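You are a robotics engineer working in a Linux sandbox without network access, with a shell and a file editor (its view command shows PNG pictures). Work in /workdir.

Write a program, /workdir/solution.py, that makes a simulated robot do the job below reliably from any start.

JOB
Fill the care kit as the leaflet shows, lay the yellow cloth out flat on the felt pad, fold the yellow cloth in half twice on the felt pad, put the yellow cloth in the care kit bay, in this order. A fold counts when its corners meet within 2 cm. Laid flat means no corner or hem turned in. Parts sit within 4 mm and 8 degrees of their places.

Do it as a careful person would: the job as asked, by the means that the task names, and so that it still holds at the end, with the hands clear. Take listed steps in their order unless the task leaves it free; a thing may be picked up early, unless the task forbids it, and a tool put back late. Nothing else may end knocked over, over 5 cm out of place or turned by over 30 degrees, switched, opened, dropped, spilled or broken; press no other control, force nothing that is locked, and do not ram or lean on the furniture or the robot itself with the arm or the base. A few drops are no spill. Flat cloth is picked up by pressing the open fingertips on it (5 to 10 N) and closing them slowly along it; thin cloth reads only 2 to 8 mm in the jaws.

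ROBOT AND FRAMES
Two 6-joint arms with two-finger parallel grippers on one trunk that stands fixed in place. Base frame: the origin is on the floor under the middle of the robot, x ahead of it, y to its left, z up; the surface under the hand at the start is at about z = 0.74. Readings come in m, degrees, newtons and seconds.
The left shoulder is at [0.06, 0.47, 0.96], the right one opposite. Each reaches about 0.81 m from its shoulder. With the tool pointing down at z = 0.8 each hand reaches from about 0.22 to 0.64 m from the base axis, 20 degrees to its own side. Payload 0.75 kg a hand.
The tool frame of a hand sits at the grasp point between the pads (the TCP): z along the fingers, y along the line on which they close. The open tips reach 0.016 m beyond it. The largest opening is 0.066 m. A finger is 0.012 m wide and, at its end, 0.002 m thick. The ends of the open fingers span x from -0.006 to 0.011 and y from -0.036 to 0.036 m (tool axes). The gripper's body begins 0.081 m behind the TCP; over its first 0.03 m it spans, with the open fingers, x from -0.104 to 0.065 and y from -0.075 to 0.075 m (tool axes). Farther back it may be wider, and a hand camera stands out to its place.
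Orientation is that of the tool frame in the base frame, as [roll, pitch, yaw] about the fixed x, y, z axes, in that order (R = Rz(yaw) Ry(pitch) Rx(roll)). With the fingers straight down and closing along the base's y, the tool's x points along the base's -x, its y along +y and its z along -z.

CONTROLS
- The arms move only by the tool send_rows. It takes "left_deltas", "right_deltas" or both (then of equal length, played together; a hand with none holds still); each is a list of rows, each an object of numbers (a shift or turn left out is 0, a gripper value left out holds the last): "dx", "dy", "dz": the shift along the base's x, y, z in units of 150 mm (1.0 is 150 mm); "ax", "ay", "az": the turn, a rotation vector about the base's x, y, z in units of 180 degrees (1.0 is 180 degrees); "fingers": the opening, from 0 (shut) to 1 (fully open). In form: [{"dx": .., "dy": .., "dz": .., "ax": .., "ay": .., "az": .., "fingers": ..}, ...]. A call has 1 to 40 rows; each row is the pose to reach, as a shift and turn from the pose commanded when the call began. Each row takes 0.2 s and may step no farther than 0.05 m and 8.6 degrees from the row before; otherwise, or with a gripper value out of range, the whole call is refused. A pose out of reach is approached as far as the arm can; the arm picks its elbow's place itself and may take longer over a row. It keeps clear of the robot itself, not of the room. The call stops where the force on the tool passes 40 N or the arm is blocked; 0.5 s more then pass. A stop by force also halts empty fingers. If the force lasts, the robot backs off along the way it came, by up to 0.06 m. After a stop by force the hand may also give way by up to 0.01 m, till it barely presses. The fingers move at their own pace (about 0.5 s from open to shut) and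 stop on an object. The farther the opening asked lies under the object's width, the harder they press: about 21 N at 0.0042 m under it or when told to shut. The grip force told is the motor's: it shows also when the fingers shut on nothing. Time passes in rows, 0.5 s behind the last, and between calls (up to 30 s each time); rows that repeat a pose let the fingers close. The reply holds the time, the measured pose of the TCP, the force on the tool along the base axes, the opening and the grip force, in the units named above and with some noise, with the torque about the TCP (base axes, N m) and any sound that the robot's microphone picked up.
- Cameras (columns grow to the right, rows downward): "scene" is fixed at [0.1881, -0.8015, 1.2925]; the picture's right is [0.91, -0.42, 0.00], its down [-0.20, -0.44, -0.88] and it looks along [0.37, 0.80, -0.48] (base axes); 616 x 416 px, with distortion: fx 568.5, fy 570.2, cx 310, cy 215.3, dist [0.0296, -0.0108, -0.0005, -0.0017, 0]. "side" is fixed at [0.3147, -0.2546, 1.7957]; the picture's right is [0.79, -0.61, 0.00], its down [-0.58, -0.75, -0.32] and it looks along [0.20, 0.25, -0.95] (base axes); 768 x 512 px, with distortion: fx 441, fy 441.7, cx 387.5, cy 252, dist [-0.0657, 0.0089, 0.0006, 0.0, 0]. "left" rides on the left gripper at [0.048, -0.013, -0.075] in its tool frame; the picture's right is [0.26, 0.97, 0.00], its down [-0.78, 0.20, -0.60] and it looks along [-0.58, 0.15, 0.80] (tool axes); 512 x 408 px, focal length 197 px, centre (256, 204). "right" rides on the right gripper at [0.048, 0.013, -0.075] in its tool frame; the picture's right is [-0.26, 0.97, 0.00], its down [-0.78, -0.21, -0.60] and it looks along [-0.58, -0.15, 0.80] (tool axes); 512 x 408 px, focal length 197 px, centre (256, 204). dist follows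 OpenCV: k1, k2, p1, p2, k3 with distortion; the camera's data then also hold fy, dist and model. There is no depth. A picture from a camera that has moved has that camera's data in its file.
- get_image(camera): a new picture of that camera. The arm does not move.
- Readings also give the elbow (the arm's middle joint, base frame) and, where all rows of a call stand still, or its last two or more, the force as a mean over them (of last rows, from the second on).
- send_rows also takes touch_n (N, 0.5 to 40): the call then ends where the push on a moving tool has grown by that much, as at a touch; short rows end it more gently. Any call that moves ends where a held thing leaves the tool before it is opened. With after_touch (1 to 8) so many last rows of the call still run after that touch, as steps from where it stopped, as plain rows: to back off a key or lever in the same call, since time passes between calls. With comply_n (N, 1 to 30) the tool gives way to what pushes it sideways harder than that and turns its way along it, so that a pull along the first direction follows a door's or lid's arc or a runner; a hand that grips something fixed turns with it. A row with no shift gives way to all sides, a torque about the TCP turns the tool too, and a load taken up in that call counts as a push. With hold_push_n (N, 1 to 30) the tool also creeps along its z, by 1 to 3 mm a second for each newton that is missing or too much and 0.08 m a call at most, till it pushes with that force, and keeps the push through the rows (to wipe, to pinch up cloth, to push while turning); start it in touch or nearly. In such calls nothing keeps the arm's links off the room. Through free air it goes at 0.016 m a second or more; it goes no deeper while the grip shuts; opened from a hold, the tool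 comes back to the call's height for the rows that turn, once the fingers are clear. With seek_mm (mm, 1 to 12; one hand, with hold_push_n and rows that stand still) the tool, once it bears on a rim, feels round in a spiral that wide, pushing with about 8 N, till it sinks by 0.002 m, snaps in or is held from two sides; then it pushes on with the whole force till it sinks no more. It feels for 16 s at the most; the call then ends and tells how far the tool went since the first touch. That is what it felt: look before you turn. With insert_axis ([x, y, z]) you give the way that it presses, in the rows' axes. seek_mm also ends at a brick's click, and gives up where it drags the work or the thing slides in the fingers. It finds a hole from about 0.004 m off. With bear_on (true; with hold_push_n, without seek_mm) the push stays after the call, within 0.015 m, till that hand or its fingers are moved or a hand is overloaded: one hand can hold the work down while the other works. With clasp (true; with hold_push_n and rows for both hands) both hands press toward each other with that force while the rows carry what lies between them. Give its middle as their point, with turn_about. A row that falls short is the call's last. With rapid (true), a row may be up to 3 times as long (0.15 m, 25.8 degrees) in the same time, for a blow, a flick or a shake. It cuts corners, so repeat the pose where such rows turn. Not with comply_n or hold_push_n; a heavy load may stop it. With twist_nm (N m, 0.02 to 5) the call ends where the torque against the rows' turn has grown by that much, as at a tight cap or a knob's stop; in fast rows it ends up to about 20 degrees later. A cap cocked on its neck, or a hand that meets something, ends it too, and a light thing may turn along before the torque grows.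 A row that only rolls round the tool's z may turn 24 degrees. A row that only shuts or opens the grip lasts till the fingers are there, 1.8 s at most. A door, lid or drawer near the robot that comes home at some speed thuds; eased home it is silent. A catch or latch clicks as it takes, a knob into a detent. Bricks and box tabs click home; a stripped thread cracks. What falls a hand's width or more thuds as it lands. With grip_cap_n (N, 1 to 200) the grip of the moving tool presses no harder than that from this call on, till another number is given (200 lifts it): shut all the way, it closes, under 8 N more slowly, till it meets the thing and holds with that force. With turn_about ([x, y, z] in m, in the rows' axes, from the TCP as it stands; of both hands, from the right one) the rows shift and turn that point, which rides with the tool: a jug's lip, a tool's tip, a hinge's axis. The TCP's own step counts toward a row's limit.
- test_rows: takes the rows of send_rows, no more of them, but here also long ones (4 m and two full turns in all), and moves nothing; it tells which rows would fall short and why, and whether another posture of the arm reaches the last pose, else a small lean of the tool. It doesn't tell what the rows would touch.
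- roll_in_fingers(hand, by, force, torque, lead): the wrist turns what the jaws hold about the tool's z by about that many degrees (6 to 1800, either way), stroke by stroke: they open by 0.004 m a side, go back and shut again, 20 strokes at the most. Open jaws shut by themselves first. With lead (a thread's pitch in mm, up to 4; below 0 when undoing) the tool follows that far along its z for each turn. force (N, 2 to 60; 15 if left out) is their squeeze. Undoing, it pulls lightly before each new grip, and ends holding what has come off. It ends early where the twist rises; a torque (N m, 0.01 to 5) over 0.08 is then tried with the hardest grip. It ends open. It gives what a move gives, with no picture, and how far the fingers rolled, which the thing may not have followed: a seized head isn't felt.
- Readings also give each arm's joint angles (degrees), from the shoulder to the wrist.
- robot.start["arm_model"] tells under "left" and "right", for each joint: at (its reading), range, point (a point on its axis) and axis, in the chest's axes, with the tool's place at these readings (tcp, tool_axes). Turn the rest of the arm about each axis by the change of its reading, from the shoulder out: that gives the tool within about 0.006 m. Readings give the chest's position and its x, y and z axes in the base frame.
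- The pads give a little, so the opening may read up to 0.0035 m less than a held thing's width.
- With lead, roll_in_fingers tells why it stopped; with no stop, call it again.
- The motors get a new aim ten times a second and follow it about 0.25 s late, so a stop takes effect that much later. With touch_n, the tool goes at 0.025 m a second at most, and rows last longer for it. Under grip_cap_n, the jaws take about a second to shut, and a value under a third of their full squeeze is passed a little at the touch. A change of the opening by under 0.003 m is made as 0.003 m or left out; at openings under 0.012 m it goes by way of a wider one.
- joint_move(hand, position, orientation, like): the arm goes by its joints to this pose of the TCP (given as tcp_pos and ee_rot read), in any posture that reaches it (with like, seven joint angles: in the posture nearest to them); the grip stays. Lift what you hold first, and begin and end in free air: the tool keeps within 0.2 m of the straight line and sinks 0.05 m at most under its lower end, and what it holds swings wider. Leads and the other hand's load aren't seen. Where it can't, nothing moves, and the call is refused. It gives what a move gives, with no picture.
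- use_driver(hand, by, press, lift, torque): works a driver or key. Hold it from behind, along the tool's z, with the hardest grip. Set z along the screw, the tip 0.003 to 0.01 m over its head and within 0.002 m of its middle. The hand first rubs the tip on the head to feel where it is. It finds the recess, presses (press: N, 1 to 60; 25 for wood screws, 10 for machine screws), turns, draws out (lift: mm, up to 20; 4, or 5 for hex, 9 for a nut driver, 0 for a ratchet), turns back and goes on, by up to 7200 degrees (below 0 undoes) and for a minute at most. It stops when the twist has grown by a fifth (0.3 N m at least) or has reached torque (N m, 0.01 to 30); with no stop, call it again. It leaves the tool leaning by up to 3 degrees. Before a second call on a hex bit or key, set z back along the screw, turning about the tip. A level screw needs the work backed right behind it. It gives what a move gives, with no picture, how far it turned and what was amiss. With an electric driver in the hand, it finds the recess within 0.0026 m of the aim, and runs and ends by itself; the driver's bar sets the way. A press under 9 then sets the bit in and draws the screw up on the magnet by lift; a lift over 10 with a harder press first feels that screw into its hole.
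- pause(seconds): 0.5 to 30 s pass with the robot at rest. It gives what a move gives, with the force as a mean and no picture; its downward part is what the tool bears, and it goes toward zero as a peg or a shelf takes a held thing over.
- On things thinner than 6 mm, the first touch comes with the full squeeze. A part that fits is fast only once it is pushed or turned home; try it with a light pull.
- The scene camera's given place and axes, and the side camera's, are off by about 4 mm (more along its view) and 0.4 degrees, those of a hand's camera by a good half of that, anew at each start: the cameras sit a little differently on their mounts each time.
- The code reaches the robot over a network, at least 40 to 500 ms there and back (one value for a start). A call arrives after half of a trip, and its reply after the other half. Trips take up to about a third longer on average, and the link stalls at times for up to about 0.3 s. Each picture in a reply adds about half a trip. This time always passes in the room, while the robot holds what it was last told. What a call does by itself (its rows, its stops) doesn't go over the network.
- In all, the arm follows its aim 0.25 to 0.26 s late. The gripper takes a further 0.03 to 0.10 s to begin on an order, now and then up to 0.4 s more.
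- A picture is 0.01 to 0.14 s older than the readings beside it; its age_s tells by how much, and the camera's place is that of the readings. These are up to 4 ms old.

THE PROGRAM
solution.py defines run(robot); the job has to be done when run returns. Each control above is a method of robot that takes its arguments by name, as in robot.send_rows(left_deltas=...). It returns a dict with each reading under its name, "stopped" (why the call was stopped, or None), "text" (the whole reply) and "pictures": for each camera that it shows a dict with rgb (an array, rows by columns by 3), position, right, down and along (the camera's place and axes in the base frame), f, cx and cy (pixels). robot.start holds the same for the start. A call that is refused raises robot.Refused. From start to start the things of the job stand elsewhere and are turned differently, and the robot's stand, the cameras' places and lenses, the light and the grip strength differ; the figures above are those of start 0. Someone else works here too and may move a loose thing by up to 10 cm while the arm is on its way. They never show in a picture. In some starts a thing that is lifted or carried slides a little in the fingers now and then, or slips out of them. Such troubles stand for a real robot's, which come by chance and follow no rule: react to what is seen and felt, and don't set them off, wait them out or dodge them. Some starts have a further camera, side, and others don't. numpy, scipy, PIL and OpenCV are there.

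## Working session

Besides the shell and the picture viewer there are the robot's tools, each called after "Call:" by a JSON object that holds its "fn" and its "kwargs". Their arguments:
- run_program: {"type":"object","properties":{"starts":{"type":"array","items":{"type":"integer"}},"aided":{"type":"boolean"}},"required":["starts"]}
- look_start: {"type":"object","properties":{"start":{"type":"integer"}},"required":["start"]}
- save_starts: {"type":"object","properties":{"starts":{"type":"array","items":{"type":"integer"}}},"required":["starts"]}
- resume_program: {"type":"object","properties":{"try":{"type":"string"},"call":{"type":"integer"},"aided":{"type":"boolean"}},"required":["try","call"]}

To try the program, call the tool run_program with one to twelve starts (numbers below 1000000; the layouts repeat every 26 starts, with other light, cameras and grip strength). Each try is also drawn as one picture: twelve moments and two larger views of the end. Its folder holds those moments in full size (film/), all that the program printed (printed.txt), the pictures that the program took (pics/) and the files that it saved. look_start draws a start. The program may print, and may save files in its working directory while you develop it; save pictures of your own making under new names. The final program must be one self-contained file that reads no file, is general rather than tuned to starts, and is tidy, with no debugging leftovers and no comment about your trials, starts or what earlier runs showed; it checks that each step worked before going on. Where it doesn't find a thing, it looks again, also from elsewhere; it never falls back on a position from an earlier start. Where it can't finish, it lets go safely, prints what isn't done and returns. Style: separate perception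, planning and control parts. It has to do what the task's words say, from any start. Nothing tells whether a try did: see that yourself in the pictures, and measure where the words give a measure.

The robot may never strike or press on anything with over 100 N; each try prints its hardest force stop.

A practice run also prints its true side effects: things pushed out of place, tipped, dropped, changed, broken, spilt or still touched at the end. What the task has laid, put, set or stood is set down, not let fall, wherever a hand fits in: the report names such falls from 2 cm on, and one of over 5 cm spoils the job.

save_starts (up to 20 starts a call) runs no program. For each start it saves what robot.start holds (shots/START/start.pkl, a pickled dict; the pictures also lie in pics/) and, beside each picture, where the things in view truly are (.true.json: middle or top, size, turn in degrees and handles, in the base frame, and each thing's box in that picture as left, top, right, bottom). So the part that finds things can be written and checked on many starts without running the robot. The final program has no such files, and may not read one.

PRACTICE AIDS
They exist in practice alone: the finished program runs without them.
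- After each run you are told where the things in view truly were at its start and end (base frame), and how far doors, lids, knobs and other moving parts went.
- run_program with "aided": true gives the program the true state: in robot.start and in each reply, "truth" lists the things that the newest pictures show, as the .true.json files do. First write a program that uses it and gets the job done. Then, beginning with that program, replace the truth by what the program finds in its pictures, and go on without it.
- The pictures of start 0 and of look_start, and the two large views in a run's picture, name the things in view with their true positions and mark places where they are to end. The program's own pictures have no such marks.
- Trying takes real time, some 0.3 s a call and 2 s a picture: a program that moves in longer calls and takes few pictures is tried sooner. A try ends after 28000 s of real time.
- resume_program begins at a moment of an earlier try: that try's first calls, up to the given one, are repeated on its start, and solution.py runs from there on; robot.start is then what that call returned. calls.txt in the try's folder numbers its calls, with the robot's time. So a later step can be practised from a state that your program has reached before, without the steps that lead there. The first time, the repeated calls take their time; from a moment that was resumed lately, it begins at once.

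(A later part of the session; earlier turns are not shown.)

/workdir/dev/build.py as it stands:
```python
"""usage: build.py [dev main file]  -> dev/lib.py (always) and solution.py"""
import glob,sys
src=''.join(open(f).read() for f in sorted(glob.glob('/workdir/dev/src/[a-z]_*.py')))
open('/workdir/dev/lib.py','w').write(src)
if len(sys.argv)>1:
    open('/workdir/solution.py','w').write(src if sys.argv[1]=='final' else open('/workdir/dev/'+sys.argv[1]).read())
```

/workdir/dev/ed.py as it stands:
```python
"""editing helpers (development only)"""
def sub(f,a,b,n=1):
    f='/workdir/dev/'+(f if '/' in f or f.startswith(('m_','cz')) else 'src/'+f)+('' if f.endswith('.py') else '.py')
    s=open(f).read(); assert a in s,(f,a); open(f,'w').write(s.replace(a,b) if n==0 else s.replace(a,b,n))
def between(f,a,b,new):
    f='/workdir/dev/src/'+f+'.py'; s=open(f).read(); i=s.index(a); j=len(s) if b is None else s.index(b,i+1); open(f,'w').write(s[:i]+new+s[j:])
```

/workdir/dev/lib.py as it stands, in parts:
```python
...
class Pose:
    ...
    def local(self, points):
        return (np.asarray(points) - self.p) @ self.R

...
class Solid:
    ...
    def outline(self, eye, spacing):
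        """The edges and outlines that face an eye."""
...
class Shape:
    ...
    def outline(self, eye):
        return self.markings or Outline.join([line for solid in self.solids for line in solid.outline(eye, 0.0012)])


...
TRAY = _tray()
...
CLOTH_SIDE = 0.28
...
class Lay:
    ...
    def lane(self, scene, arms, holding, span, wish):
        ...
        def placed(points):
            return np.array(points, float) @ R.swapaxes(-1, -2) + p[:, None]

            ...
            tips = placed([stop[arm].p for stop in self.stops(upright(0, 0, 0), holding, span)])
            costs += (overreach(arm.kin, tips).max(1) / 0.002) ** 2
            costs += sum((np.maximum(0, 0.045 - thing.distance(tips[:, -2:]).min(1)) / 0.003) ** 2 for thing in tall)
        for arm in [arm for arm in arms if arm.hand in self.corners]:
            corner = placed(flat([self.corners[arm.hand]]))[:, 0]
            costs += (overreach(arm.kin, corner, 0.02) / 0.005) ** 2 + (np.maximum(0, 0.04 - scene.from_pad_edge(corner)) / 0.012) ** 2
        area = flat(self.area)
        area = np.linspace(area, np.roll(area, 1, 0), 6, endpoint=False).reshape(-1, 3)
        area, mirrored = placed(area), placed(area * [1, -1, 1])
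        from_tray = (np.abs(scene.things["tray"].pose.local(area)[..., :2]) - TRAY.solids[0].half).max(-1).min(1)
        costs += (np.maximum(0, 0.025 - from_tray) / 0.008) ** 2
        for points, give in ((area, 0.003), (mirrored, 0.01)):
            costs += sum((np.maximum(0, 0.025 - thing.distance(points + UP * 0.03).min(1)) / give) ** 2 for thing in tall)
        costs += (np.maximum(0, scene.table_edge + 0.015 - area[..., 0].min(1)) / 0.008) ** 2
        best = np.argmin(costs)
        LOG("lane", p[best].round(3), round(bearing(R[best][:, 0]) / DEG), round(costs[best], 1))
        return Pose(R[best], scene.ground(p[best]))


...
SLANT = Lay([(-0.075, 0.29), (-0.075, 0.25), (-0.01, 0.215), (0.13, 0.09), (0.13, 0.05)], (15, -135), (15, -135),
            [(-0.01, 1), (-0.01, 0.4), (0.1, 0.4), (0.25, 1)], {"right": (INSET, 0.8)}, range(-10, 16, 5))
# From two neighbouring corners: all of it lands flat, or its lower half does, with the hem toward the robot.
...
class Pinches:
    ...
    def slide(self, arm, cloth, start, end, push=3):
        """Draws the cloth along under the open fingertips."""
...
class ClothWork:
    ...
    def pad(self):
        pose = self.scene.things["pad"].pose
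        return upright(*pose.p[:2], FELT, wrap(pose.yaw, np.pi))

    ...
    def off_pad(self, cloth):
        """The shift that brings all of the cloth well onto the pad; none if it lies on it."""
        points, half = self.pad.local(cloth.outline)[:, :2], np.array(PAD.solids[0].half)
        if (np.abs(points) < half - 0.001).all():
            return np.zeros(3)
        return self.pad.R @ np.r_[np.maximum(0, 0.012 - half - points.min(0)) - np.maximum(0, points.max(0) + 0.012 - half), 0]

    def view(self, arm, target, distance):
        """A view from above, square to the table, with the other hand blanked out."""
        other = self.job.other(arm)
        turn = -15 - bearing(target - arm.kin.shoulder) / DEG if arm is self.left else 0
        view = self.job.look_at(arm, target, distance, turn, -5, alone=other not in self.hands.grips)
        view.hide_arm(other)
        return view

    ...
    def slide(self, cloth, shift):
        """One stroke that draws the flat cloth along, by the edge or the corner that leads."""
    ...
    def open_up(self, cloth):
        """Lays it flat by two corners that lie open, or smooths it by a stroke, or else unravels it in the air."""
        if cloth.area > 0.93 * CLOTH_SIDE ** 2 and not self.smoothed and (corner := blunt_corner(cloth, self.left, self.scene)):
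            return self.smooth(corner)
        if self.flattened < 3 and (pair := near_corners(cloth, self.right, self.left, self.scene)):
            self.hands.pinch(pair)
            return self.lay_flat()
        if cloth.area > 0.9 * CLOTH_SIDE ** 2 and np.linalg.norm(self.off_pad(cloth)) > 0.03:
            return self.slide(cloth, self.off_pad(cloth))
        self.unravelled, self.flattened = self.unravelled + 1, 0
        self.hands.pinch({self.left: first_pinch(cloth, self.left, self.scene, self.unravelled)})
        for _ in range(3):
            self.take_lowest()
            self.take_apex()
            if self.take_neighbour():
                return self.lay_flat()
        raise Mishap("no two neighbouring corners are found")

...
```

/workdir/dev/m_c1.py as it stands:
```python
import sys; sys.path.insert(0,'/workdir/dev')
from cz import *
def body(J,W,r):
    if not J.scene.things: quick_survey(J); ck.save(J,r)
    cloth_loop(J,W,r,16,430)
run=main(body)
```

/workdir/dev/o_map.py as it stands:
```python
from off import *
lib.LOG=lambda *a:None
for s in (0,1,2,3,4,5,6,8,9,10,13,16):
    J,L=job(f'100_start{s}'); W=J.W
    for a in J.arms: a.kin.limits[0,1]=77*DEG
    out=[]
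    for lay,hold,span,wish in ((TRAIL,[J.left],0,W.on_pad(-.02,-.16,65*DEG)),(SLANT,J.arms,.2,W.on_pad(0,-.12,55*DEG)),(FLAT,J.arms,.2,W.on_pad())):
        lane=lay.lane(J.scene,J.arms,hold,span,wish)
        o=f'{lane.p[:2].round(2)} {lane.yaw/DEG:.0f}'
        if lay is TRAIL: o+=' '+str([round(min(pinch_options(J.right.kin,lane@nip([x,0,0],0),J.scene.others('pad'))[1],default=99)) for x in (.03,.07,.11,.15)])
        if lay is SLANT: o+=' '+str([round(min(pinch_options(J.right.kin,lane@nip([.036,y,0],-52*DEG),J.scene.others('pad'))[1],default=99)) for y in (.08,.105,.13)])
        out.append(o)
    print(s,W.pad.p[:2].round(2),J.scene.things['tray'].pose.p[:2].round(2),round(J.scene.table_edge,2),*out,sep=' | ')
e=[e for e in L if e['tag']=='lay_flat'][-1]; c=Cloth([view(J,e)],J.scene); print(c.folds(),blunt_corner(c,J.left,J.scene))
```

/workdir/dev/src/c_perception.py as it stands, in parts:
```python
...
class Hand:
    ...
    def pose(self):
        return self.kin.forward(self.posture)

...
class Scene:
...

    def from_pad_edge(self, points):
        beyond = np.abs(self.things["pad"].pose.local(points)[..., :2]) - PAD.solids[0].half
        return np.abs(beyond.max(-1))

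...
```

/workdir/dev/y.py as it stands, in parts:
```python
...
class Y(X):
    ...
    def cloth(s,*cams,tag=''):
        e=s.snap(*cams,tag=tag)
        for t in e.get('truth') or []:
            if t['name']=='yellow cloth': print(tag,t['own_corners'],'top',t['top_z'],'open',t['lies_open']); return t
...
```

```bash
cd /workdir/dev; cat > e1.py <<'E'
from ed import *
sub('d_zcloth','''        area, mirrored = placed(area), placed(area * [1, -1, 1])
        from_tray = (np.abs(scene.things["tray"].pose.local(area)[..., :2]) - TRAY.solids[0].half).max(-1).min(1)
        costs += (np.maximum(0, 0.025 - from_tray) / 0.008) ** 2
''','''        area = np.vstack([area, (area + area.mean(0)) / 2])
        area, mirrored = placed(area), placed(area * [1, -1, 1])
        costs += 150 * np.clip((0.025 - scene.from_tray(area)) / 0.04, 0, 1).mean(1)
''')
sub('d_zcloth','range(-10, 16, 5))','range(0, 16, 5))')
sub('c_perception','    def from_pad_edge(','''    def from_tray(self, points):
        """How far points lie outside of the tray's outline."""
        return (np.abs(self.things["tray"].pose.local(points)[..., :2]) - TRAY.solids[0].half).max(-1)

    def from_pad_edge(''')
between('g_cloth','        return self.pad.R @ np.r_[np.maximum(0, 0.012','    def view(','''        ahead, aside = np.maximum(0, 0.012 - half - points.min(0)) - np.maximum(0, points.max(0) + 0.012 - half)
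        return self.pad.R @ [ahead * (aside < 0.03), aside, 0]

''')
sub('g_cloth','''"""The shift that brings all of the cloth well onto the pad; none if it lies on it."""''','''"""A shift toward where all of the cloth is well on the pad, first away from the tray; none if it lies on it."""''')
sub('g_cloth','''        if cloth.area > 0.93 *''','''        if cloth.area > 0.85 * CLOTH_SIDE ** 2 and self.scene.from_tray(cloth.outline).min() < -0.005:
            return self.slide(cloth, self.off_pad(cloth))
        if cloth.area > 0.93 *''')
E
PYTHONPATH=. python e1.py; cd ..; python dev/build.py m_c1.py; sed -i 's/^    out=\[\]/    out=[]\n    for p in PARTS: J.scene.riders[p.name]=p.seat/' dev/o_map.py; python dev/o_map.py | head -12; sed -n '/^class Scene/,$p' dev/src/c_perception.py
```

```text
0 | [0.55 0.22] | [ 0.5  -0.11] | 0.17 | [0.38 0.03] 65 [0, 1, 2, 99] | [0.39 0.04] 55 [3, 4, 8] | [0.3  0.17] -0
1 | [0.56 0.17] | [ 0.51 -0.14] | 0.18 | [ 0.38 -0.01] 65 [0, 0, 1, 2] | [0.39 0.02] 55 [2, 2, 3] | [0.3  0.14] -0
2 | [0.55 0.27] | [ 0.49 -0.06] | 0.18 | [0.3  0.07] 66 [0, 1, 2, 99] | [0.38 0.05] 56 [4, 5, 10] | [0.28 0.22] -4
3 | [0.56 0.36] | [0.58 0.03] | 0.18 | [0.31 0.07] 65 [0, 1, 2, 99] | [0.39 0.04] 55 [3, 5, 8] | [0.3  0.25] -10
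4 | [0.56 0.26] | [ 0.48 -0.08] | 0.18 | [0.31 0.08] 64 [0, 1, 3, 99] | [0.39 0.05] 54 [4, 5, 8] | [0.3  0.22] -6
5 | [0.56 0.21] | [ 0.52 -0.1 ] | 0.18 | [0.38 0.03] 64 [0, 1, 2, 99] | [0.39 0.04] 54 [3, 4, 8] | [0.3  0.17] -1
6 | [0.55 0.17] | [ 0.54 -0.15] | 0.17 | [ 0.38 -0.02] 65 [0, 0, 1, 2] | [0.39 0.02] 55 [2, 2, 3] | [0.3  0.14] 0
8 | [0.56 0.26] | [ 0.5  -0.07] | 0.18 | [0.3  0.07] 64 [0, 1, 2, 99] | [0.38 0.04] 54 [4, 5, 8] | [0.3  0.21] -6
9 | [0.55 0.37] | [0.49 0.06] | 0.18 | [0.28 0.1 ] 65 [1, 1, 4, 99] | [0.37 0.06] 55 [4, 6, 12] | [0.29 0.26] -10
10 | [0.56 0.27] | [ 0.48 -0.05] | 0.18 | [0.31 0.08] 70 [0, 1, 3, 99] | [0.39 0.05] 55 [4, 5, 8] | [0.28 0.23] -5
13 | [0.61 0.21] | [ 0.56 -0.13] | 0.19 | [0.43 0.  ] 65 [0, 1, 3, 99] | [0.41 0.02] 55 [3, 3, 4] | [0.35 0.16] -5
16 | [0.56 0.26] | [ 0.51 -0.07] | 0.18 | [0.3  0.07] 64 [0, 1, 2, 99] | [0.38 0.05] 54 [4, 5, 10] | [0.3  0.22] -6
class Scene:
    """Where the things are believed to be. `riders` are the parts in the tray, with their poses in its frame."""

    LANDMARKS = ("tray", "pad")
    GROUNDS = ("tray", "pad", "stick block")

    def __init__(self, link, calibration):
        self.link, self.calibration = link, calibration
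        self.things, self.riders = {}, {}
        self.table_edge = None

    def others(self, *names):
        return [thing for name, thing in self.things.items() if name not in names]

    def put(self, name, pose):
        self.things[name] = Thing(SHAPES[name], pose)

    def ground(self, points):
        """The points dropped onto the table, the pad or the floor of the bay."""
        height = TABLE
        for name, area, level in (("pad", PAD.solids[0], FELT), ("tray", BAY, TABLE + BAY.bottom)):
            within = np.abs(self.things[name].pose.local(points)[..., :2] - area.centre) < area.half
            height = np.where(within.all(-1), level, height)
        return np.concatenate([points[..., :2], height[..., None]], -1)

    def from_tray(self, points):
        """How far points lie outside of the tray's outline."""
        return (np.abs(self.things["tray"].pose.local(points)[..., :2]) - TRAY.solids[0].half).max(-1)

    def from_pad_edge(self, points):
        beyond = np.abs(self.things["pad"].pose.local(points)[..., :2]) - PAD.solids[0].half
        return np.abs(beyond.max(-1))

    def _follow_landmarks(self):
        for name in self.things.keys() & self.LANDMARKS:
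            self.put(name, self.calibration.landmark(name))
        for name, pose in self.riders.items():
            self.put(name, self.things["tray"].pose @ pose)

    def _expect(self, views, name, covered=True):
        covers = [thing for other, thing in self.things.items() if other not in (name, *self.GROUNDS)]
        for view in views:
            view.expect([self.things[ground] for ground in self.GROUNDS if ground != name and ground in self.things],
                        covers if covered else [])

    def fixed_view(self):
        picture = self.link.picture("scene")
        return View(picture, camera_pose(picture), table_gain(picture["rgb"]))

    def look(self, hand, held=None):
        """A picture from a hand, its pose corrected by the landmarks in it."""
        view = hand.look()
        if not hand.seated and hand.gap > OPENING - 0.002:
            hand.seated = hand.register_fingers(view)
        load = [Thing(held.shape, hand.pose @ held.pose)] if held else []
        clear, view.registered = view.clear, {}
        cloth = cv2.morphologyEx((view.yellowness() > 0.3).astype(np.uint8), cv2.MORPH_OPEN, np.ones((7, 7)))
        view.clear = clear * (1 - cv2.dilate(cloth, np.ones((13, 13))))
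        for name in self.LANDMARKS:
            if name in self.things:
                self._expect([view], name)
                view.registered[name] = hand.register(view, name, self.others(name) + load)
        view.clear = clear
        self._follow_landmarks()
        return view

    def find_landmark(self, name, hand, view):
        """Looks for the tray or the pad anywhere in a hand's view. Tells whether it was found."""
        views = [view, self.fixed_view()]
        self._expect(views, name)
        pose = search(views, SHAPES[name], [STANDING], np.arange(-60, 91, 30) * DEG).pose
        for turn in (0, np.pi, np.pi / 2):
            self.calibration.place(name, pose @ upright(0, 0, 0, turn))
            if hand.register(view, name, self.others(name)):
                self.put(name, pose)
                self._follow_landmarks()
                return True
        return False

    def find(self, name, views):
        """Looks for a loose thing anywhere, standing or lying. Tells whether it was found."""
        self.things.pop(name, None)
        self.riders.pop(name, None)
        shape = SHAPES[name]
        self._expect(views, name)
        rests = [LEAFLET_REST if shape is LEAFLET else STANDING]
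        turns = [0] if shape.round or shape is LEAFLET else np.arange(0, 180, 30) * DEG
        found = [search(views, shape, rests, turns)]
        support = [colour_support(views, found[0])]
        LOG(f"   find {name} {found[0].pose.p.round(3)} {np.round(support[0], 1).tolist()}")
        if support[0][0] > 2 and support[0][1] > 150:
            self.things[name] = found[0]
        return name in self.things

    def find_sticks(self, views):
        """Tells the sticks that are not in the tray apart, in the holes of their block."""
        block = self.things["stick block"].pose
        sticks = [part for part in PARTS if part.swatch and part.name not in self.riders]
        self._expect(views, None, covered=False)
        holes = block.apply(STICK_HOLES)
        scores = np.array([colour_score(views, stick.shape, block.R[None], holes) for stick in sticks])
        for row, hole in zip(*linear_sum_assignment(-scores)):
            self.things.pop(sticks[row].name, None)
            LOG(f"   stick {sticks[row].name} {scores[row].round(1)}")
            if scores[row, hole] > -1:
                self.put(sticks[row].name, Pose(block.R, holes[hole]))

    def refine(self, name, view):
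        """Fits a thing anew to a close view. Tells whether it was there."""
        thing, others = self.things[name], self.others(name)
        self._expect([view], name, covered=False)
        turn = 1e-4 if thing.shape.round and thing.pose.R[2, 2] ** 2 > 0.5 else 3 * DEG
        basis = freedom(thing.pose, [UP * turn], np.diag([0.003, 0.003, 0.0003]), thing.middle)
        fits = [fit_outline(view, visible_outline(view, start, others)[0], start.pose, basis)
                for start in (thing, fit_colours([view], thing, basis[:, :3] * 1.5))]
        fit = max(fits, key=lambda fit: fit.support)
        evidence, pixels = colour_support([view], Thing(thing.shape, fit.pose))
        LOG(f"   refine {[(round(float(f.support), 2), ((f.pose.p - thing.pose.p) * 1000).round(1).tolist()) for f in fits]} n {fit.count} col {evidence:.1f} {pixels:.0f}")
        if evidence < 0.8 or fit.support < 0.3:
            return False
        self.put(name, fit.pose)
        return True

    def fit_held(self, tool, view, held):
        """How a part sits in the fingers, or None if it isn't made out there."""
        x, y, z = tool.R.T
        pose, fits = tool @ held.pose, []
        for turn, shift in ((1 * DEG, 0.001), (5 * DEG, 0.004)):
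            basis = freedom(pose, [y * turn, x * 0.6 * DEG, z * 0.6 * DEG], [x * shift, z * shift, y * 0.0005], tool.apply(PADS))
            fits.append(fit_outline(view, visible_outline(view, Thing(held.shape, pose))[0], pose, basis, noise=1.5))
        LOG(f"   held {[(round(float(f.support), 2), (held.pose.step_to(tool.inverse() @ f.pose) * [57, 57, 57, 1000, 1000, 1000]).round(1).tolist()) for f in fits]} n {fits[0].count}")
        fit = fits[int(fits[1].support > fits[0].support + 0.08)]
        return Thing(held.shape, tool.inverse() @ fit.pose) if fit.support > 0.2 else None
```

Call:
{"fn": "run_program", "kwargs": {"starts": [0,1,2,3,4,5,6,8,9,10,13,16], "aided": true}}

```text
start 0: the program ran to its end; ended at 460 s after 255 calls; force stops 0; side effects: none; picture: runs/101_start0/film.png
truly, at the start (base frame, m): care kit tray middle [0.501, -0.112, 0.753], turned -95.0 degrees; small oil bottle middle [0.746, -0.207, 0.783], turned -114.0 degrees; beeswax tin middle [0.707, -0.355, 0.752], turned -89.0 degrees; round wax dauber middle [0.672, -0.287, 0.776], turned -94.0 degrees; cork rubbing block middle [0.628, -0.389, 0.756], turned -110.0 degrees; cream filler stick middle [0.456, -0.35, 0.774], turned -77.0 degrees; orange filler stick middle [0.485, -0.291, 0.774], turned -77.0 degrees; red filler stick middle [0.496, -0.34, 0.774], turned -77.0 degrees; black filler stick middle [0.444, -0.301, 0.774], turned -77.0 degrees; yellow cloth middle [0.54, 0.24, 0.763], its own corners [[0.505, 0.229, 0.744], [0.56, 0.159, 0.744], [0.48, 0.21, 0.769], [0.612, 0.332, 0.748]], 20% lying open; felt pad top [0.555, 0.215, 0.743], turned -90.0 degrees; care kit bay top [0.448, -0.107, 0.746], turned -95.0 degrees; wax stick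 block middle [0.47, -0.32, 0.749], turned -77.0 degrees
truly, at the end (base frame, m): care kit tray middle [0.501, -0.112, 0.753], turned -95.0 degrees; small oil bottle middle [0.746, -0.207, 0.783], turned -114.0 degrees; beeswax tin middle [0.707, -0.355, 0.752], turned -89.0 degrees; round wax dauber middle [0.672, -0.287, 0.776], turned -94.0 degrees; cork rubbing block middle [0.628, -0.389, 0.756], turned -110.0 degrees; cream filler stick middle [0.456, -0.35, 0.774], turned -77.0 degrees; orange filler stick middle [0.485, -0.291, 0.774], turned -77.0 degrees; red filler stick middle [0.496, -0.34, 0.774], turned -77.0 degrees; black filler stick middle [0.444, -0.301, 0.774], turned -77.0 degrees; yellow cloth middle [0.471, 0.254, 0.76], its own corners [[0.427, 0.267, 0.744], [0.542, 0.343, 0.744], [0.52, 0.2, 0.751], [0.359, 0.157, 0.744]], 28% lying open; felt pad top [0.555, 0.215, 0.743], turned -90.0 degrees; care kit bay top [0.448, -0.107, 0.746], turned -95.0 degrees; wax stick block middle [0.47, -0.32, 0.749], turned -77.0 degrees; leaflet middle [0.859, 0.066, 0.873], turned -88.0 degrees
real 1203 sim 460.4 calls 255 pics 46

start 1: the program ran to its end; ended at 436 s after 260 calls; force stops 0; side effects: none; picture: runs/101_start1/film.png
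truly, at the start (base frame, m): care kit tray middle [0.507, -0.142, 0.753], turned -90.0 degrees; small oil bottle middle [0.735, -0.321, 0.783], turned -107.0 degrees; beeswax tin middle [0.681, -0.426, 0.752], turned -116.0 degrees; round wax dauber middle [0.59, -0.329, 0.776], turned -96.0 degrees; cork rubbing block middle [0.611, -0.442, 0.756], turned -103.0 degrees; cream filler stick middle [0.459, -0.397, 0.774], turned -86.0 degrees; orange filler stick middle [0.497, -0.344, 0.774], turned -86.0 degrees; red filler stick middle [0.501, -0.394, 0.774], turned -86.0 degrees; black filler stick middle [0.455, -0.347, 0.774], turned -86.0 degrees; yellow cloth middle [0.539, 0.19, 0.763], its own corners [[0.505, 0.179, 0.744], [0.56, 0.109, 0.744], [0.48, 0.16, 0.769], [0.612, 0.282, 0.748]], 20% lying open; felt pad top [0.555, 0.165, 0.743], turned -90.0 degrees; care kit bay top [0.453, -0.143, 0.746], turned -90.0 degrees; wax stick block middle [0.478, -0.37, 0.749], turned -86.0 degrees
truly, at the end (base frame, m): care kit tray middle [0.507, -0.142, 0.753], turned -90.0 degrees; small oil bottle middle [0.735, -0.321, 0.783], turned -107.0 degrees; beeswax tin middle [0.681, -0.426, 0.752], turned -116.0 degrees; round wax dauber middle [0.59, -0.329, 0.776], turned -96.0 degrees; cork rubbing block middle [0.611, -0.442, 0.756], turned -103.0 degrees; cream filler stick middle [0.459, -0.397, 0.774], turned -86.0 degrees; orange filler stick middle [0.497, -0.344, 0.774], turned -86.0 degrees; red filler stick middle [0.501, -0.394, 0.774], turned -86.0 degrees; black filler stick middle [0.455, -0.347, 0.774], turned -86.0 degrees; yellow cloth middle [0.438, 0.133, 0.744], its own corners [[0.566, -0.008, 0.757], [0.577, 0.259, 0.753], [0.306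, 0.274, 0.746], [0.299, 0.002, 0.742]], 98% lying open; felt pad top [0.555, 0.165, 0.743], turned -90.0 degrees; care kit bay top [0.453, -0.143, 0.746], turned -90.0 degrees; wax stick block middle [0.478, -0.37, 0.749], turned -86.0 degrees
real 949 sim 435.9 calls 260 pics 48

start 2: the program ran to its end; ended at 484 s after 251 calls; force stops 0; side effects: none; picture: runs/101_start2/film.png
truly, at the start (base frame, m): care kit tray middle [0.493, -0.066, 0.753], turned -86.0 degrees; small oil bottle middle [0.761, -0.21, 0.783], turned -106.0 degrees; beeswax tin middle [0.686, -0.246, 0.752], turned -94.0 degrees; round wax dauber middle [0.613, -0.239, 0.776], turned -73.0 degrees; cork rubbing block middle [0.578, -0.328, 0.756], turned -51.0 degrees; cream filler stick middle [0.425, -0.289, 0.774], turned -64.0 degrees; orange filler stick middle [0.44, -0.225, 0.774], turned -64.0 degrees; red filler stick middle [0.462, -0.27, 0.774], turned -64.0 degrees; black filler stick middle [0.403, -0.244, 0.774], turned -64.0 degrees; yellow cloth middle [0.54, 0.29, 0.763], its own corners [[0.505, 0.279, 0.744], [0.56, 0.209, 0.744], [0.48, 0.26, 0.769], [0.612, 0.382, 0.748]], 20% lying open; felt pad top [0.555, 0.265, 0.743], turned -90.0 degrees; care kit bay top [0.439, -0.07, 0.746], turned -86.0 degrees
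truly, at the end (base frame, m): care kit tray middle [0.493, -0.066, 0.753], turned -86.0 degrees; small oil bottle middle [0.761, -0.21, 0.783], turned -106.0 degrees; beeswax tin middle [0.686, -0.246, 0.752], turned -94.0 degrees; round wax dauber middle [0.613, -0.239, 0.776], turned -73.0 degrees; cork rubbing block middle [0.578, -0.328, 0.756], turned -51.0 degrees; cream filler stick middle [0.425, -0.289, 0.774], turned -64.0 degrees; orange filler stick middle [0.44, -0.225, 0.774], turned -64.0 degrees; red filler stick middle [0.462, -0.27, 0.774], turned -64.0 degrees; black filler stick middle [0.403, -0.244, 0.774], turned -64.0 degrees; yellow cloth middle [0.414, 0.206, 0.744], its own corners [[0.527, 0.058, 0.758], [0.522, 0.285, 0.744], [0.297, 0.355, 0.751], [0.267, 0.087, 0.742]], 94% lying open; felt pad top [0.555, 0.265, 0.743], turned -90.0 degrees; care kit bay top [0.439, -0.07, 0.746], turned -86.0 degrees; wax stick block middle [0.433, -0.257, 0.749], turned -64.0 degrees
real 1069 sim 484.2 calls 251 pics 46

start 3: the program ran to its end; ended at 448 s after 213 calls; force stops 0; side effects: none; picture: runs/101_start3/film.png
truly, at the start (base frame, m): care kit tray middle [0.575, 0.036, 0.753], turned -89.0 degrees; small oil bottle middle [0.692, -0.1, 0.783], turned -89.0 degrees; beeswax tin middle [0.664, -0.165, 0.752], turned -72.0 degrees; round wax dauber middle [0.494, -0.097, 0.776], turned -114.0 degrees; cork rubbing block middle [0.558, -0.234, 0.756], turned -62.0 degrees; cream filler stick middle [0.345, -0.166, 0.774], turned -97.0 degrees; orange filler stick middle [0.392, -0.121, 0.774], turned -97.0 degrees; red filler stick middle [0.387, -0.171, 0.774], turned -97.0 degrees; black filler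 stick middle [0.351, -0.116, 0.774], turned -97.0 degrees; yellow cloth middle [0.54, 0.39, 0.763], its own corners [[0.505, 0.379, 0.744], [0.56, 0.309, 0.744], [0.48, 0.36, 0.769], [0.612, 0.482, 0.748]], 20% lying open; felt pad top [0.555, 0.365, 0.743], turned -90.0 degrees; care kit bay top [0.521, 0.035, 0.746], turned -89.0 degrees; blue marking crayon middle [0.31, -0.97, 0.748], turned -90.0 degrees
truly, at the end (base frame, m): care kit tray middle [0.584, 0.034, 0.753], turned -87.0 degrees; small oil bottle middle [0.692, -0.1, 0.783], turned -89.0 degrees; beeswax tin middle [0.664, -0.165, 0.752], turned -72.0 degrees; round wax dauber middle [0.494, -0.097, 0.776], turned -114.0 degrees; cork rubbing block middle [0.558, -0.234, 0.756], turned -62.0 degrees; cream filler stick middle [0.345, -0.166, 0.774], turned -97.0 degrees; orange filler stick middle [0.392, -0.121, 0.774], turned -97.0 degrees; red filler stick middle [0.387, -0.171, 0.774], turned -97.0 degrees; black filler stick middle [0.351, -0.116, 0.774], turned -97.0 degrees; yellow cloth middle [0.411, 0.289, 0.756], its own corners [[0.346, 0.286, 0.749], [0.359, 0.22, 0.76], [0.346, 0.194, 0.741], [0.392, 0.354, 0.754]], 29% lying open; felt pad top [0.555, 0.365, 0.743], turned -90.0 degrees; care kit bay top [0.53, 0.031, 0.746], turned -87.0 degrees; wax stick block middle [0.369, -0.143, 0.749], turned -97.0 degrees; leaflet middle [0.856, 0.24, 0.873], turned -90.0 degrees
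real 964 sim 447.8 calls 213 pics 40

start 4: the program ran to its end; ended at 594 s after 296 calls; force stops 0; side effects: none; picture: runs/101_start4/film.png
truly, at the start (base frame, m): care kit tray middle [0.479, -0.076, 0.753], turned -89.0 degrees; small oil bottle middle [0.715, -0.228, 0.783], turned -79.0 degrees; beeswax tin middle [0.737, -0.297, 0.752], turned -79.0 degrees; round wax dauber middle [0.702, -0.158, 0.776], turned -101.0 degrees; cork rubbing block middle [0.639, -0.268, 0.756], turned -125.0 degrees; cream filler stick middle [0.465, -0.304, 0.774], turned -91.0 degrees; orange filler stick middle [0.508, -0.255, 0.774], turned -91.0 degrees; red filler stick middle [0.507, -0.305, 0.774], turned -91.0 degrees; black filler stick middle [0.466, -0.254, 0.774], turned -91.0 degrees; yellow cloth middle [0.54, 0.29, 0.763], its own corners [[0.505, 0.279, 0.744], [0.56, 0.209, 0.744], [0.48, 0.26, 0.769], [0.612, 0.382, 0.748]], 20% lying open; felt pad top [0.555, 0.265, 0.743], turned -90.0 degrees; care kit bay top [0.425, -0.077, 0.746], turned -89.0 degrees
truly, at the end (base frame, m): care kit tray middle [0.479, -0.076, 0.753], turned -89.0 degrees; small oil bottle middle [0.715, -0.228, 0.783], turned -79.0 degrees; beeswax tin middle [0.737, -0.297, 0.752], turned -79.0 degrees; round wax dauber middle [0.702, -0.158, 0.776], turned -101.0 degrees; cork rubbing block middle [0.639, -0.268, 0.756], turned -125.0 degrees; cream filler stick middle [0.465, -0.304, 0.774], turned -91.0 degrees; orange filler stick middle [0.508, -0.255, 0.774], turned -91.0 degrees; red filler stick middle [0.507, -0.305, 0.774], turned -91.0 degrees; black filler stick middle [0.466, -0.254, 0.774], turned -91.0 degrees; yellow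 cloth middle [0.446, 0.142, 0.755], its own corners [[0.473, 0.177, 0.744], [0.285, 0.139, 0.741], [0.408, 0.186, 0.744], [0.607, 0.141, 0.753]], 39% lying open; felt pad top [0.555, 0.265, 0.743], turned -90.0 degrees; care kit bay top [0.425, -0.077, 0.746], turned -89.0 degrees; leaflet middle [0.848, 0.113, 0.873], turned -92.0 degrees; wax stick block middle [0.487, -0.279, 0.749], turned -91.0 degrees
real 1234 sim 593.6 calls 296 pics 59

start 5: the program ran to its end; ended at 567 s after 302 calls; force stops 1, the hardest at 40 N; side effects: none; picture: runs/101_start5/film.png
truly, at the start (base frame, m): care kit tray middle [0.518, -0.095, 0.753], turned -93.0 degrees; small oil bottle middle [0.682, -0.248, 0.783], turned -70.0 degrees; beeswax tin middle [0.628, -0.343, 0.752], turned -80.0 degrees; round wax dauber middle [0.541, -0.276, 0.776], turned -91.0 degrees; cork rubbing block middle [0.523, -0.351, 0.756], turned -86.0 degrees; cream filler stick middle [0.42, -0.332, 0.774], turned -96.0 degrees; orange filler stick middle [0.466, -0.286, 0.774], turned -96.0 degrees; red filler stick middle [0.461, -0.336, 0.774], turned -96.0 degrees; black filler stick middle [0.425, -0.282, 0.774], turned -96.0 degrees; yellow cloth middle [0.54, 0.24, 0.763], its own corners [[0.505, 0.229, 0.744], [0.56, 0.159, 0.744], [0.48, 0.21, 0.769], [0.612, 0.332, 0.748]], 20% lying open; felt pad top [0.555, 0.215, 0.743], turned -90.0 degrees; care kit bay top [0.464, -0.092, 0.746], turned -93.0 degrees; wax stick block middle [0.443, -0.309, 0.749], turned -96.0 degrees
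truly, at the end (base frame, m): care kit tray middle [0.455, -0.117, 0.753], turned -92.0 degrees; small oil bottle middle [0.682, -0.248, 0.783], turned -70.0 degrees; beeswax tin middle [0.628, -0.343, 0.752], turned -80.0 degrees; round wax dauber middle [0.541, -0.276, 0.776], turned -91.0 degrees; cork rubbing block middle [0.523, -0.351, 0.756], turned -86.0 degrees; cream filler stick middle [0.42, -0.332, 0.774], turned -96.0 degrees; orange filler stick middle [0.466, -0.286, 0.774], turned -96.0 degrees; red filler stick middle [0.461, -0.336, 0.774], turned -96.0 degrees; black filler stick middle [0.425, -0.282, 0.774], turned -96.0 degrees; yellow cloth middle [0.508, 0.257, 0.757], its own corners [[0.541, 0.354, 0.747], [0.463, 0.179, 0.744], [0.53, 0.364, 0.744], [0.392, 0.2, 0.744]], 24% lying open; felt pad top [0.555, 0.215, 0.743], turned -90.0 degrees; care kit bay top [0.401, -0.116, 0.746], turned -92.0 degrees; leaflet middle [0.844, 0.111, 0.873], turned -91.0 degrees; wax stick block middle [0.443, -0.309, 0.749], turned -96.0 degrees
real 1461 sim 566.9 calls 302 pics 52

start 6: the program ran to its end; ended at 516 s after 246 calls; force stops 0; side effects: none; picture: runs/101_start6/film.png
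truly, at the start (base frame, m): care kit tray middle [0.545, -0.154, 0.753], turned -90.0 degrees; small oil bottle middle [0.753, -0.283, 0.783], turned -113.0 degrees; beeswax tin middle [0.691, -0.365, 0.752], turned -61.0 degrees; round wax dauber middle [0.595, -0.332, 0.776], turned -106.0 degrees; cork rubbing block middle [0.56, -0.396, 0.756], turned -77.0 degrees; cream filler stick middle [0.454, -0.367, 0.774], turned -66.0 degrees; orange filler stick middle [0.472, -0.304, 0.774], turned -66.0 degrees; red filler stick middle [0.492, -0.349, 0.774], turned -66.0 degrees; black filler stick middle [0.434, -0.321, 0.774], turned -66.0 degrees; yellow cloth middle [0.539, 0.19, 0.763], its own corners [[0.505, 0.179, 0.744], [0.56, 0.109, 0.744], [0.48, 0.16, 0.769], [0.612, 0.282, 0.748]], 20% lying open; felt pad top [0.555, 0.165, 0.743], turned -90.0 degrees; care kit bay top [0.491, -0.154, 0.746], turned -90.0 degrees; wax stick block middle [0.463, -0.335, 0.749], turned -66.0 degrees
truly, at the end (base frame, m): care kit tray middle [0.545, -0.155, 0.753], turned -90.0 degrees; small oil bottle middle [0.753, -0.283, 0.783], turned -113.0 degrees; beeswax tin middle [0.691, -0.365, 0.752], turned -61.0 degrees; round wax dauber middle [0.595, -0.332, 0.776], turned -106.0 degrees; cork rubbing block middle [0.56, -0.396, 0.756], turned -77.0 degrees; cream filler stick middle [0.454, -0.367, 0.774], turned -66.0 degrees; orange filler stick middle [0.472, -0.304, 0.774], turned -66.0 degrees; red filler stick middle [0.492, -0.349, 0.774], turned -66.0 degrees; black filler stick middle [0.434, -0.321, 0.774], turned -66.0 degrees; yellow cloth middle [0.369, 0.128, 0.748], its own corners [[0.478, 0.186, 0.762], [0.337, 0.244, 0.752], [0.469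, 0.074, 0.746], [0.376, -0.012, 0.752]], 48% lying open; felt pad top [0.555, 0.165, 0.743], turned -90.0 degrees; care kit bay top [0.491, -0.155, 0.746], turned -90.0 degrees; wax stick block middle [0.463, -0.335, 0.749], turned -66.0 degrees; leaflet middle [0.842, 0.069, 0.873], turned -91.0 degrees
real 1155 sim 515.8 calls 246 pics 47

start 8: the program ran to its end; ended at 432 s after 241 calls; force stops 1, the hardest at 40 N; side effects: none; picture: runs/101_start8/film.png
truly, at the start (base frame, m): care kit tray middle [0.501, -0.068, 0.753], turned -88.0 degrees; small oil bottle middle [0.675, -0.223, 0.783], turned -107.0 degrees; beeswax tin middle [0.674, -0.323, 0.752], turned -101.0 degrees; round wax dauber middle [0.491, -0.203, 0.776], turned -105.0 degrees; cork rubbing block middle [0.581, -0.309, 0.756], turned -119.0 degrees; cream filler stick middle [0.392, -0.267, 0.774], turned -87.0 degrees; orange filler stick middle [0.432, -0.215, 0.774], turned -87.0 degrees; red filler stick middle [0.434, -0.265, 0.774], turned -87.0 degrees; black filler stick middle [0.39, -0.217, 0.774], turned -87.0 degrees; yellow cloth middle [0.54, 0.29, 0.763], its own corners [[0.505, 0.279, 0.744], [0.56, 0.209, 0.744], [0.48, 0.26, 0.769], [0.612, 0.382, 0.748]], 20% lying open; felt pad top [0.555, 0.265, 0.743], turned -90.0 degrees; care kit bay top [0.447, -0.07, 0.746], turned -88.0 degrees; orange pocket tape middle [0.248, -1.06, 0.753], turned -90.0 degrees
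truly, at the end (base frame, m): care kit tray middle [0.501, -0.068, 0.753], turned -88.0 degrees; small oil bottle middle [0.675, -0.223, 0.783], turned -107.0 degrees; beeswax tin middle [0.674, -0.323, 0.752], turned -101.0 degrees; round wax dauber middle [0.491, -0.203, 0.776], turned -105.0 degrees; cork rubbing block middle [0.581, -0.309, 0.756], turned -119.0 degrees; cream filler stick middle [0.392, -0.267, 0.774], turned -87.0 degrees; orange filler stick middle [0.432, -0.215, 0.774], turned -87.0 degrees; red filler stick middle [0.434, -0.265, 0.774], turned -87.0 degrees; black filler stick middle [0.39, -0.217, 0.774], turned -87.0 degrees; yellow cloth middle [0.422, 0.217, 0.745], its own corners [[0.282, 0.082, 0.741], [0.287, 0.344, 0.749], [0.557, 0.353, 0.749], [0.546, 0.091, 0.753]], 94% lying open; felt pad top [0.555, 0.265, 0.743], turned -90.0 degrees; care kit bay top [0.447, -0.07, 0.746], turned -88.0 degrees; wax stick block middle [0.412, -0.241, 0.749], turned -87.0 degrees
real 884 sim 431.6 calls 241 pics 44

start 9: the program ran to its end; ended at 456 s after 216 calls; force stops 0; side effects: none; picture: runs/101_start9/film.png
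truly, at the start (base frame, m): care kit tray middle [0.492, 0.053, 0.753], turned -93.0 degrees; small oil bottle middle [0.648, -0.123, 0.783], turned -64.0 degrees; beeswax tin middle [0.634, -0.238, 0.752], turned -118.0 degrees; round wax dauber middle [0.506, -0.122, 0.776], turned -83.0 degrees; cork rubbing block middle [0.54, -0.239, 0.756], turned -57.0 degrees; cream filler stick middle [0.368, -0.146, 0.774], turned -93.0 degrees; orange filler stick middle [0.413, -0.099, 0.774], turned -93.0 degrees; red filler stick middle [0.41, -0.148, 0.774], turned -93.0 degrees; black filler stick middle [0.371, -0.096, 0.774], turned -93.0 degrees; yellow cloth middle [0.54, 0.39, 0.763], its own corners [[0.505, 0.379, 0.744], [0.56, 0.309, 0.744], [0.48, 0.36, 0.769], [0.612, 0.482, 0.748]], 20% lying open; felt pad top [0.555, 0.365, 0.743], turned -90.0 degrees; care kit bay top [0.438, 0.056, 0.746], turned -93.0 degrees; wax stick block middle [0.391, -0.122, 0.749], turned -93.0 degrees
truly, at the end (base frame, m): care kit tray middle [0.492, 0.054, 0.753], turned -94.0 degrees; small oil bottle middle [0.648, -0.123, 0.783], turned -64.0 degrees; beeswax tin middle [0.634, -0.238, 0.752], turned -118.0 degrees; round wax dauber middle [0.506, -0.122, 0.776], turned -83.0 degrees; cork rubbing block middle [0.54, -0.239, 0.756], turned -57.0 degrees; cream filler stick middle [0.368, -0.146, 0.774], turned -93.0 degrees; orange filler stick middle [0.413, -0.099, 0.774], turned -93.0 degrees; red filler stick middle [0.41, -0.148, 0.774], turned -93.0 degrees; black filler stick middle [0.371, -0.096, 0.774], turned -93.0 degrees; yellow cloth middle [0.416, 0.311, 0.761], its own corners [[0.403, 0.433, 0.744], [0.409, 0.228, 0.749], [0.398, 0.408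, 0.744], [0.392, 0.272, 0.748]], 20% lying open; felt pad top [0.555, 0.365, 0.743], turned -90.0 degrees; care kit bay top [0.438, 0.057, 0.746], turned -94.0 degrees; wax stick block middle [0.391, -0.122, 0.749], turned -93.0 degrees; leaflet middle [0.846, 0.243, 0.873], turned -93.0 degrees
real 1083 sim 455.7 calls 216 pics 42

start 10: the program ran to its end; ended at 513 s after 245 calls; force stops 0; side effects: none; picture: runs/101_start10/film.png
truly, at the start (base frame, m): care kit tray middle [0.482, -0.046, 0.753], turned -92.0 degrees; small oil bottle middle [0.753, -0.198, 0.783], turned -123.0 degrees; beeswax tin middle [0.671, -0.272, 0.752], turned -58.0 degrees; round wax dauber middle [0.525, -0.186, 0.776], turned -69.0 degrees; cork rubbing block middle [0.596, -0.218, 0.756], turned -68.0 degrees; cream filler stick middle [0.421, -0.313, 0.774], turned -56.0 degrees; orange filler stick middle [0.428, -0.248, 0.774], turned -56.0 degrees; red filler stick middle [0.456, -0.289, 0.774], turned -56.0 degrees; black filler stick middle [0.393, -0.271, 0.774], turned -56.0 degrees; yellow cloth middle [0.54, 0.29, 0.763], its own corners [[0.505, 0.279, 0.744], [0.56, 0.209, 0.744], [0.48, 0.26, 0.769], [0.612, 0.382, 0.748]], 20% lying open; felt pad top [0.555, 0.265, 0.743], turned -90.0 degrees; care kit bay top [0.428, -0.044, 0.746], turned -92.0 degrees; orange pocket tape middle [0.248, -1.06, 0.753], turned -90.0 degrees; blue marking crayon middle [0.31, -1.07, 0.748], turned -90.0 degrees
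truly, at the end (base frame, m): care kit tray middle [0.483, -0.047, 0.753], turned -92.0 degrees; small oil bottle middle [0.753, -0.198, 0.783], turned -123.0 degrees; beeswax tin middle [0.671, -0.272, 0.752], turned -58.0 degrees; round wax dauber middle [0.525, -0.186, 0.776], turned -69.0 degrees; cork rubbing block middle [0.596, -0.218, 0.756], turned -68.0 degrees; cream filler stick middle [0.421, -0.313, 0.774], turned -56.0 degrees; orange filler stick middle [0.428, -0.248, 0.774], turned -56.0 degrees; red filler stick middle [0.456, -0.289, 0.774], turned -56.0 degrees; black filler stick middle [0.393, -0.271, 0.774], turned -56.0 degrees; yellow cloth middle [0.432, 0.149, 0.751], its own corners [[0.446, 0.329, 0.744], [0.251, 0.158, 0.744], [0.444, -0.023, 0.747], [0.549, 0.119, 0.744]], 73% lying open; felt pad top [0.555, 0.265, 0.743], turned -90.0 degrees; care kit bay top [0.429, -0.045, 0.746], turned -92.0 degrees; wax stick block middle [0.424, -0.28, 0.749], turned -56.0 degrees
real 1237 sim 513.0 calls 245 pics 45

start 13: the program ran to its end; ended at 464 s after 237 calls; force stops 0; side effects: none; picture: runs/101_start13/film.png
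truly, at the start (base frame, m): care kit tray middle [0.562, -0.122, 0.753], turned -91.0 degrees; small oil bottle middle [0.792, -0.271, 0.783], turned -71.0 degrees; beeswax tin middle [0.707, -0.3, 0.752], turned -73.0 degrees; round wax dauber middle [0.603, -0.283, 0.776], turned -112.0 degrees; cork rubbing block middle [0.562, -0.363, 0.756], turned -119.0 degrees; cream filler stick middle [0.415, -0.337, 0.774], turned -74.0 degrees; orange filler stick middle [0.441, -0.277, 0.774], turned -74.0 degrees; red filler stick middle [0.455, -0.325, 0.774], turned -74.0 degrees; black filler stick middle [0.401, -0.289, 0.774], turned -74.0 degrees; yellow cloth middle [0.589, 0.24, 0.763], its own corners [[0.555, 0.229, 0.744], [0.61, 0.159, 0.744], [0.53, 0.21, 0.769], [0.662, 0.332, 0.748]], 20% lying open; felt pad top [0.605, 0.215, 0.743], turned -90.0 degrees; care kit bay top [0.508, -0.122, 0.746], turned -91.0 degrees; wax stick block middle [0.428, -0.307, 0.749], turned -74.0 degrees
truly, at the end (base frame, m): care kit tray middle [0.562, -0.122, 0.753], turned -91.0 degrees; small oil bottle middle [0.792, -0.271, 0.783], turned -71.0 degrees; beeswax tin middle [0.707, -0.3, 0.752], turned -73.0 degrees; round wax dauber middle [0.603, -0.283, 0.776], turned -112.0 degrees; cork rubbing block middle [0.562, -0.363, 0.756], turned -119.0 degrees; cream filler stick middle [0.415, -0.337, 0.774], turned -74.0 degrees; orange filler stick middle [0.441, -0.277, 0.774], turned -74.0 degrees; red filler stick middle [0.455, -0.325, 0.774], turned -74.0 degrees; black filler stick middle [0.401, -0.289, 0.774], turned -74.0 degrees; yellow cloth middle [0.521, 0.213, 0.759], its own corners [[0.608, 0.259, 0.744], [0.563, 0.275, 0.747], [0.486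, 0.067, 0.753], [0.452, 0.139, 0.747]], 30% lying open; felt pad top [0.605, 0.215, 0.743], turned -90.0 degrees; care kit bay top [0.508, -0.122, 0.746], turned -91.0 degrees; wax stick block middle [0.428, -0.307, 0.749], turned -74.0 degrees; leaflet middle [0.911, 0.087, 0.873], turned -88.0 degrees
real 1110 sim 463.8 calls 237 pics 44

start 16: the program ran to its end; ended at 524 s after 295 calls; force stops 0; side effects: none; picture: runs/101_start16/film.png
truly, at the start (base frame, m): care kit tray middle [0.515, -0.061, 0.753], turned -85.0 degrees; small oil bottle middle [0.727, -0.144, 0.783], turned -94.0 degrees; beeswax tin middle [0.651, -0.327, 0.752], turned -58.0 degrees; round wax dauber middle [0.558, -0.222, 0.776], turned -66.0 degrees; cork rubbing block middle [0.557, -0.338, 0.756], turned -73.0 degrees; cream filler stick middle [0.39, -0.269, 0.774], turned -114.0 degrees; orange filler stick middle [0.448, -0.24, 0.774], turned -114.0 degrees; red filler stick middle [0.428, -0.286, 0.774], turned -114.0 degrees; black filler stick middle [0.41, -0.223, 0.774], turned -114.0 degrees; yellow cloth middle [0.54, 0.29, 0.763], its own corners [[0.505, 0.279, 0.744], [0.56, 0.209, 0.744], [0.48, 0.26, 0.769], [0.612, 0.382, 0.748]], 20% lying open; felt pad top [0.555, 0.265, 0.743], turned -90.0 degrees; care kit bay top [0.461, -0.066, 0.746], turned -85.0 degrees; wax stick block middle [0.419, -0.255, 0.749], turned -114.0 degrees
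truly, at the end (base frame, m): care kit tray middle [0.515, -0.061, 0.753], turned -85.0 degrees; small oil bottle middle [0.727, -0.144, 0.783], turned -94.0 degrees; beeswax tin middle [0.651, -0.327, 0.752], turned -58.0 degrees; round wax dauber middle [0.558, -0.222, 0.776], turned -66.0 degrees; cork rubbing block middle [0.557, -0.338, 0.756], turned -73.0 degrees; cream filler stick middle [0.39, -0.269, 0.774], turned -114.0 degrees; orange filler stick middle [0.448, -0.24, 0.774], turned -114.0 degrees; red filler stick middle [0.428, -0.286, 0.774], turned -114.0 degrees; black filler stick middle [0.41, -0.223, 0.774], turned -114.0 degrees; yellow cloth middle [0.442, 0.155, 0.752], its own corners [[0.467, -0.007, 0.775], [0.311, 0.18, 0.742], [0.453, 0.32, 0.744], [0.553, 0.121, 0.754]], 66% lying open; felt pad top [0.555, 0.265, 0.743], turned -90.0 degrees; care kit bay top [0.461, -0.066, 0.746], turned -85.0 degrees; wax stick block middle [0.419, -0.255, 0.749], turned -114.0 degrees; leaflet middle [0.852, 0.117, 0.873], turned -88.0 degrees
real 1346 sim 523.9 calls 295 pics 52
```

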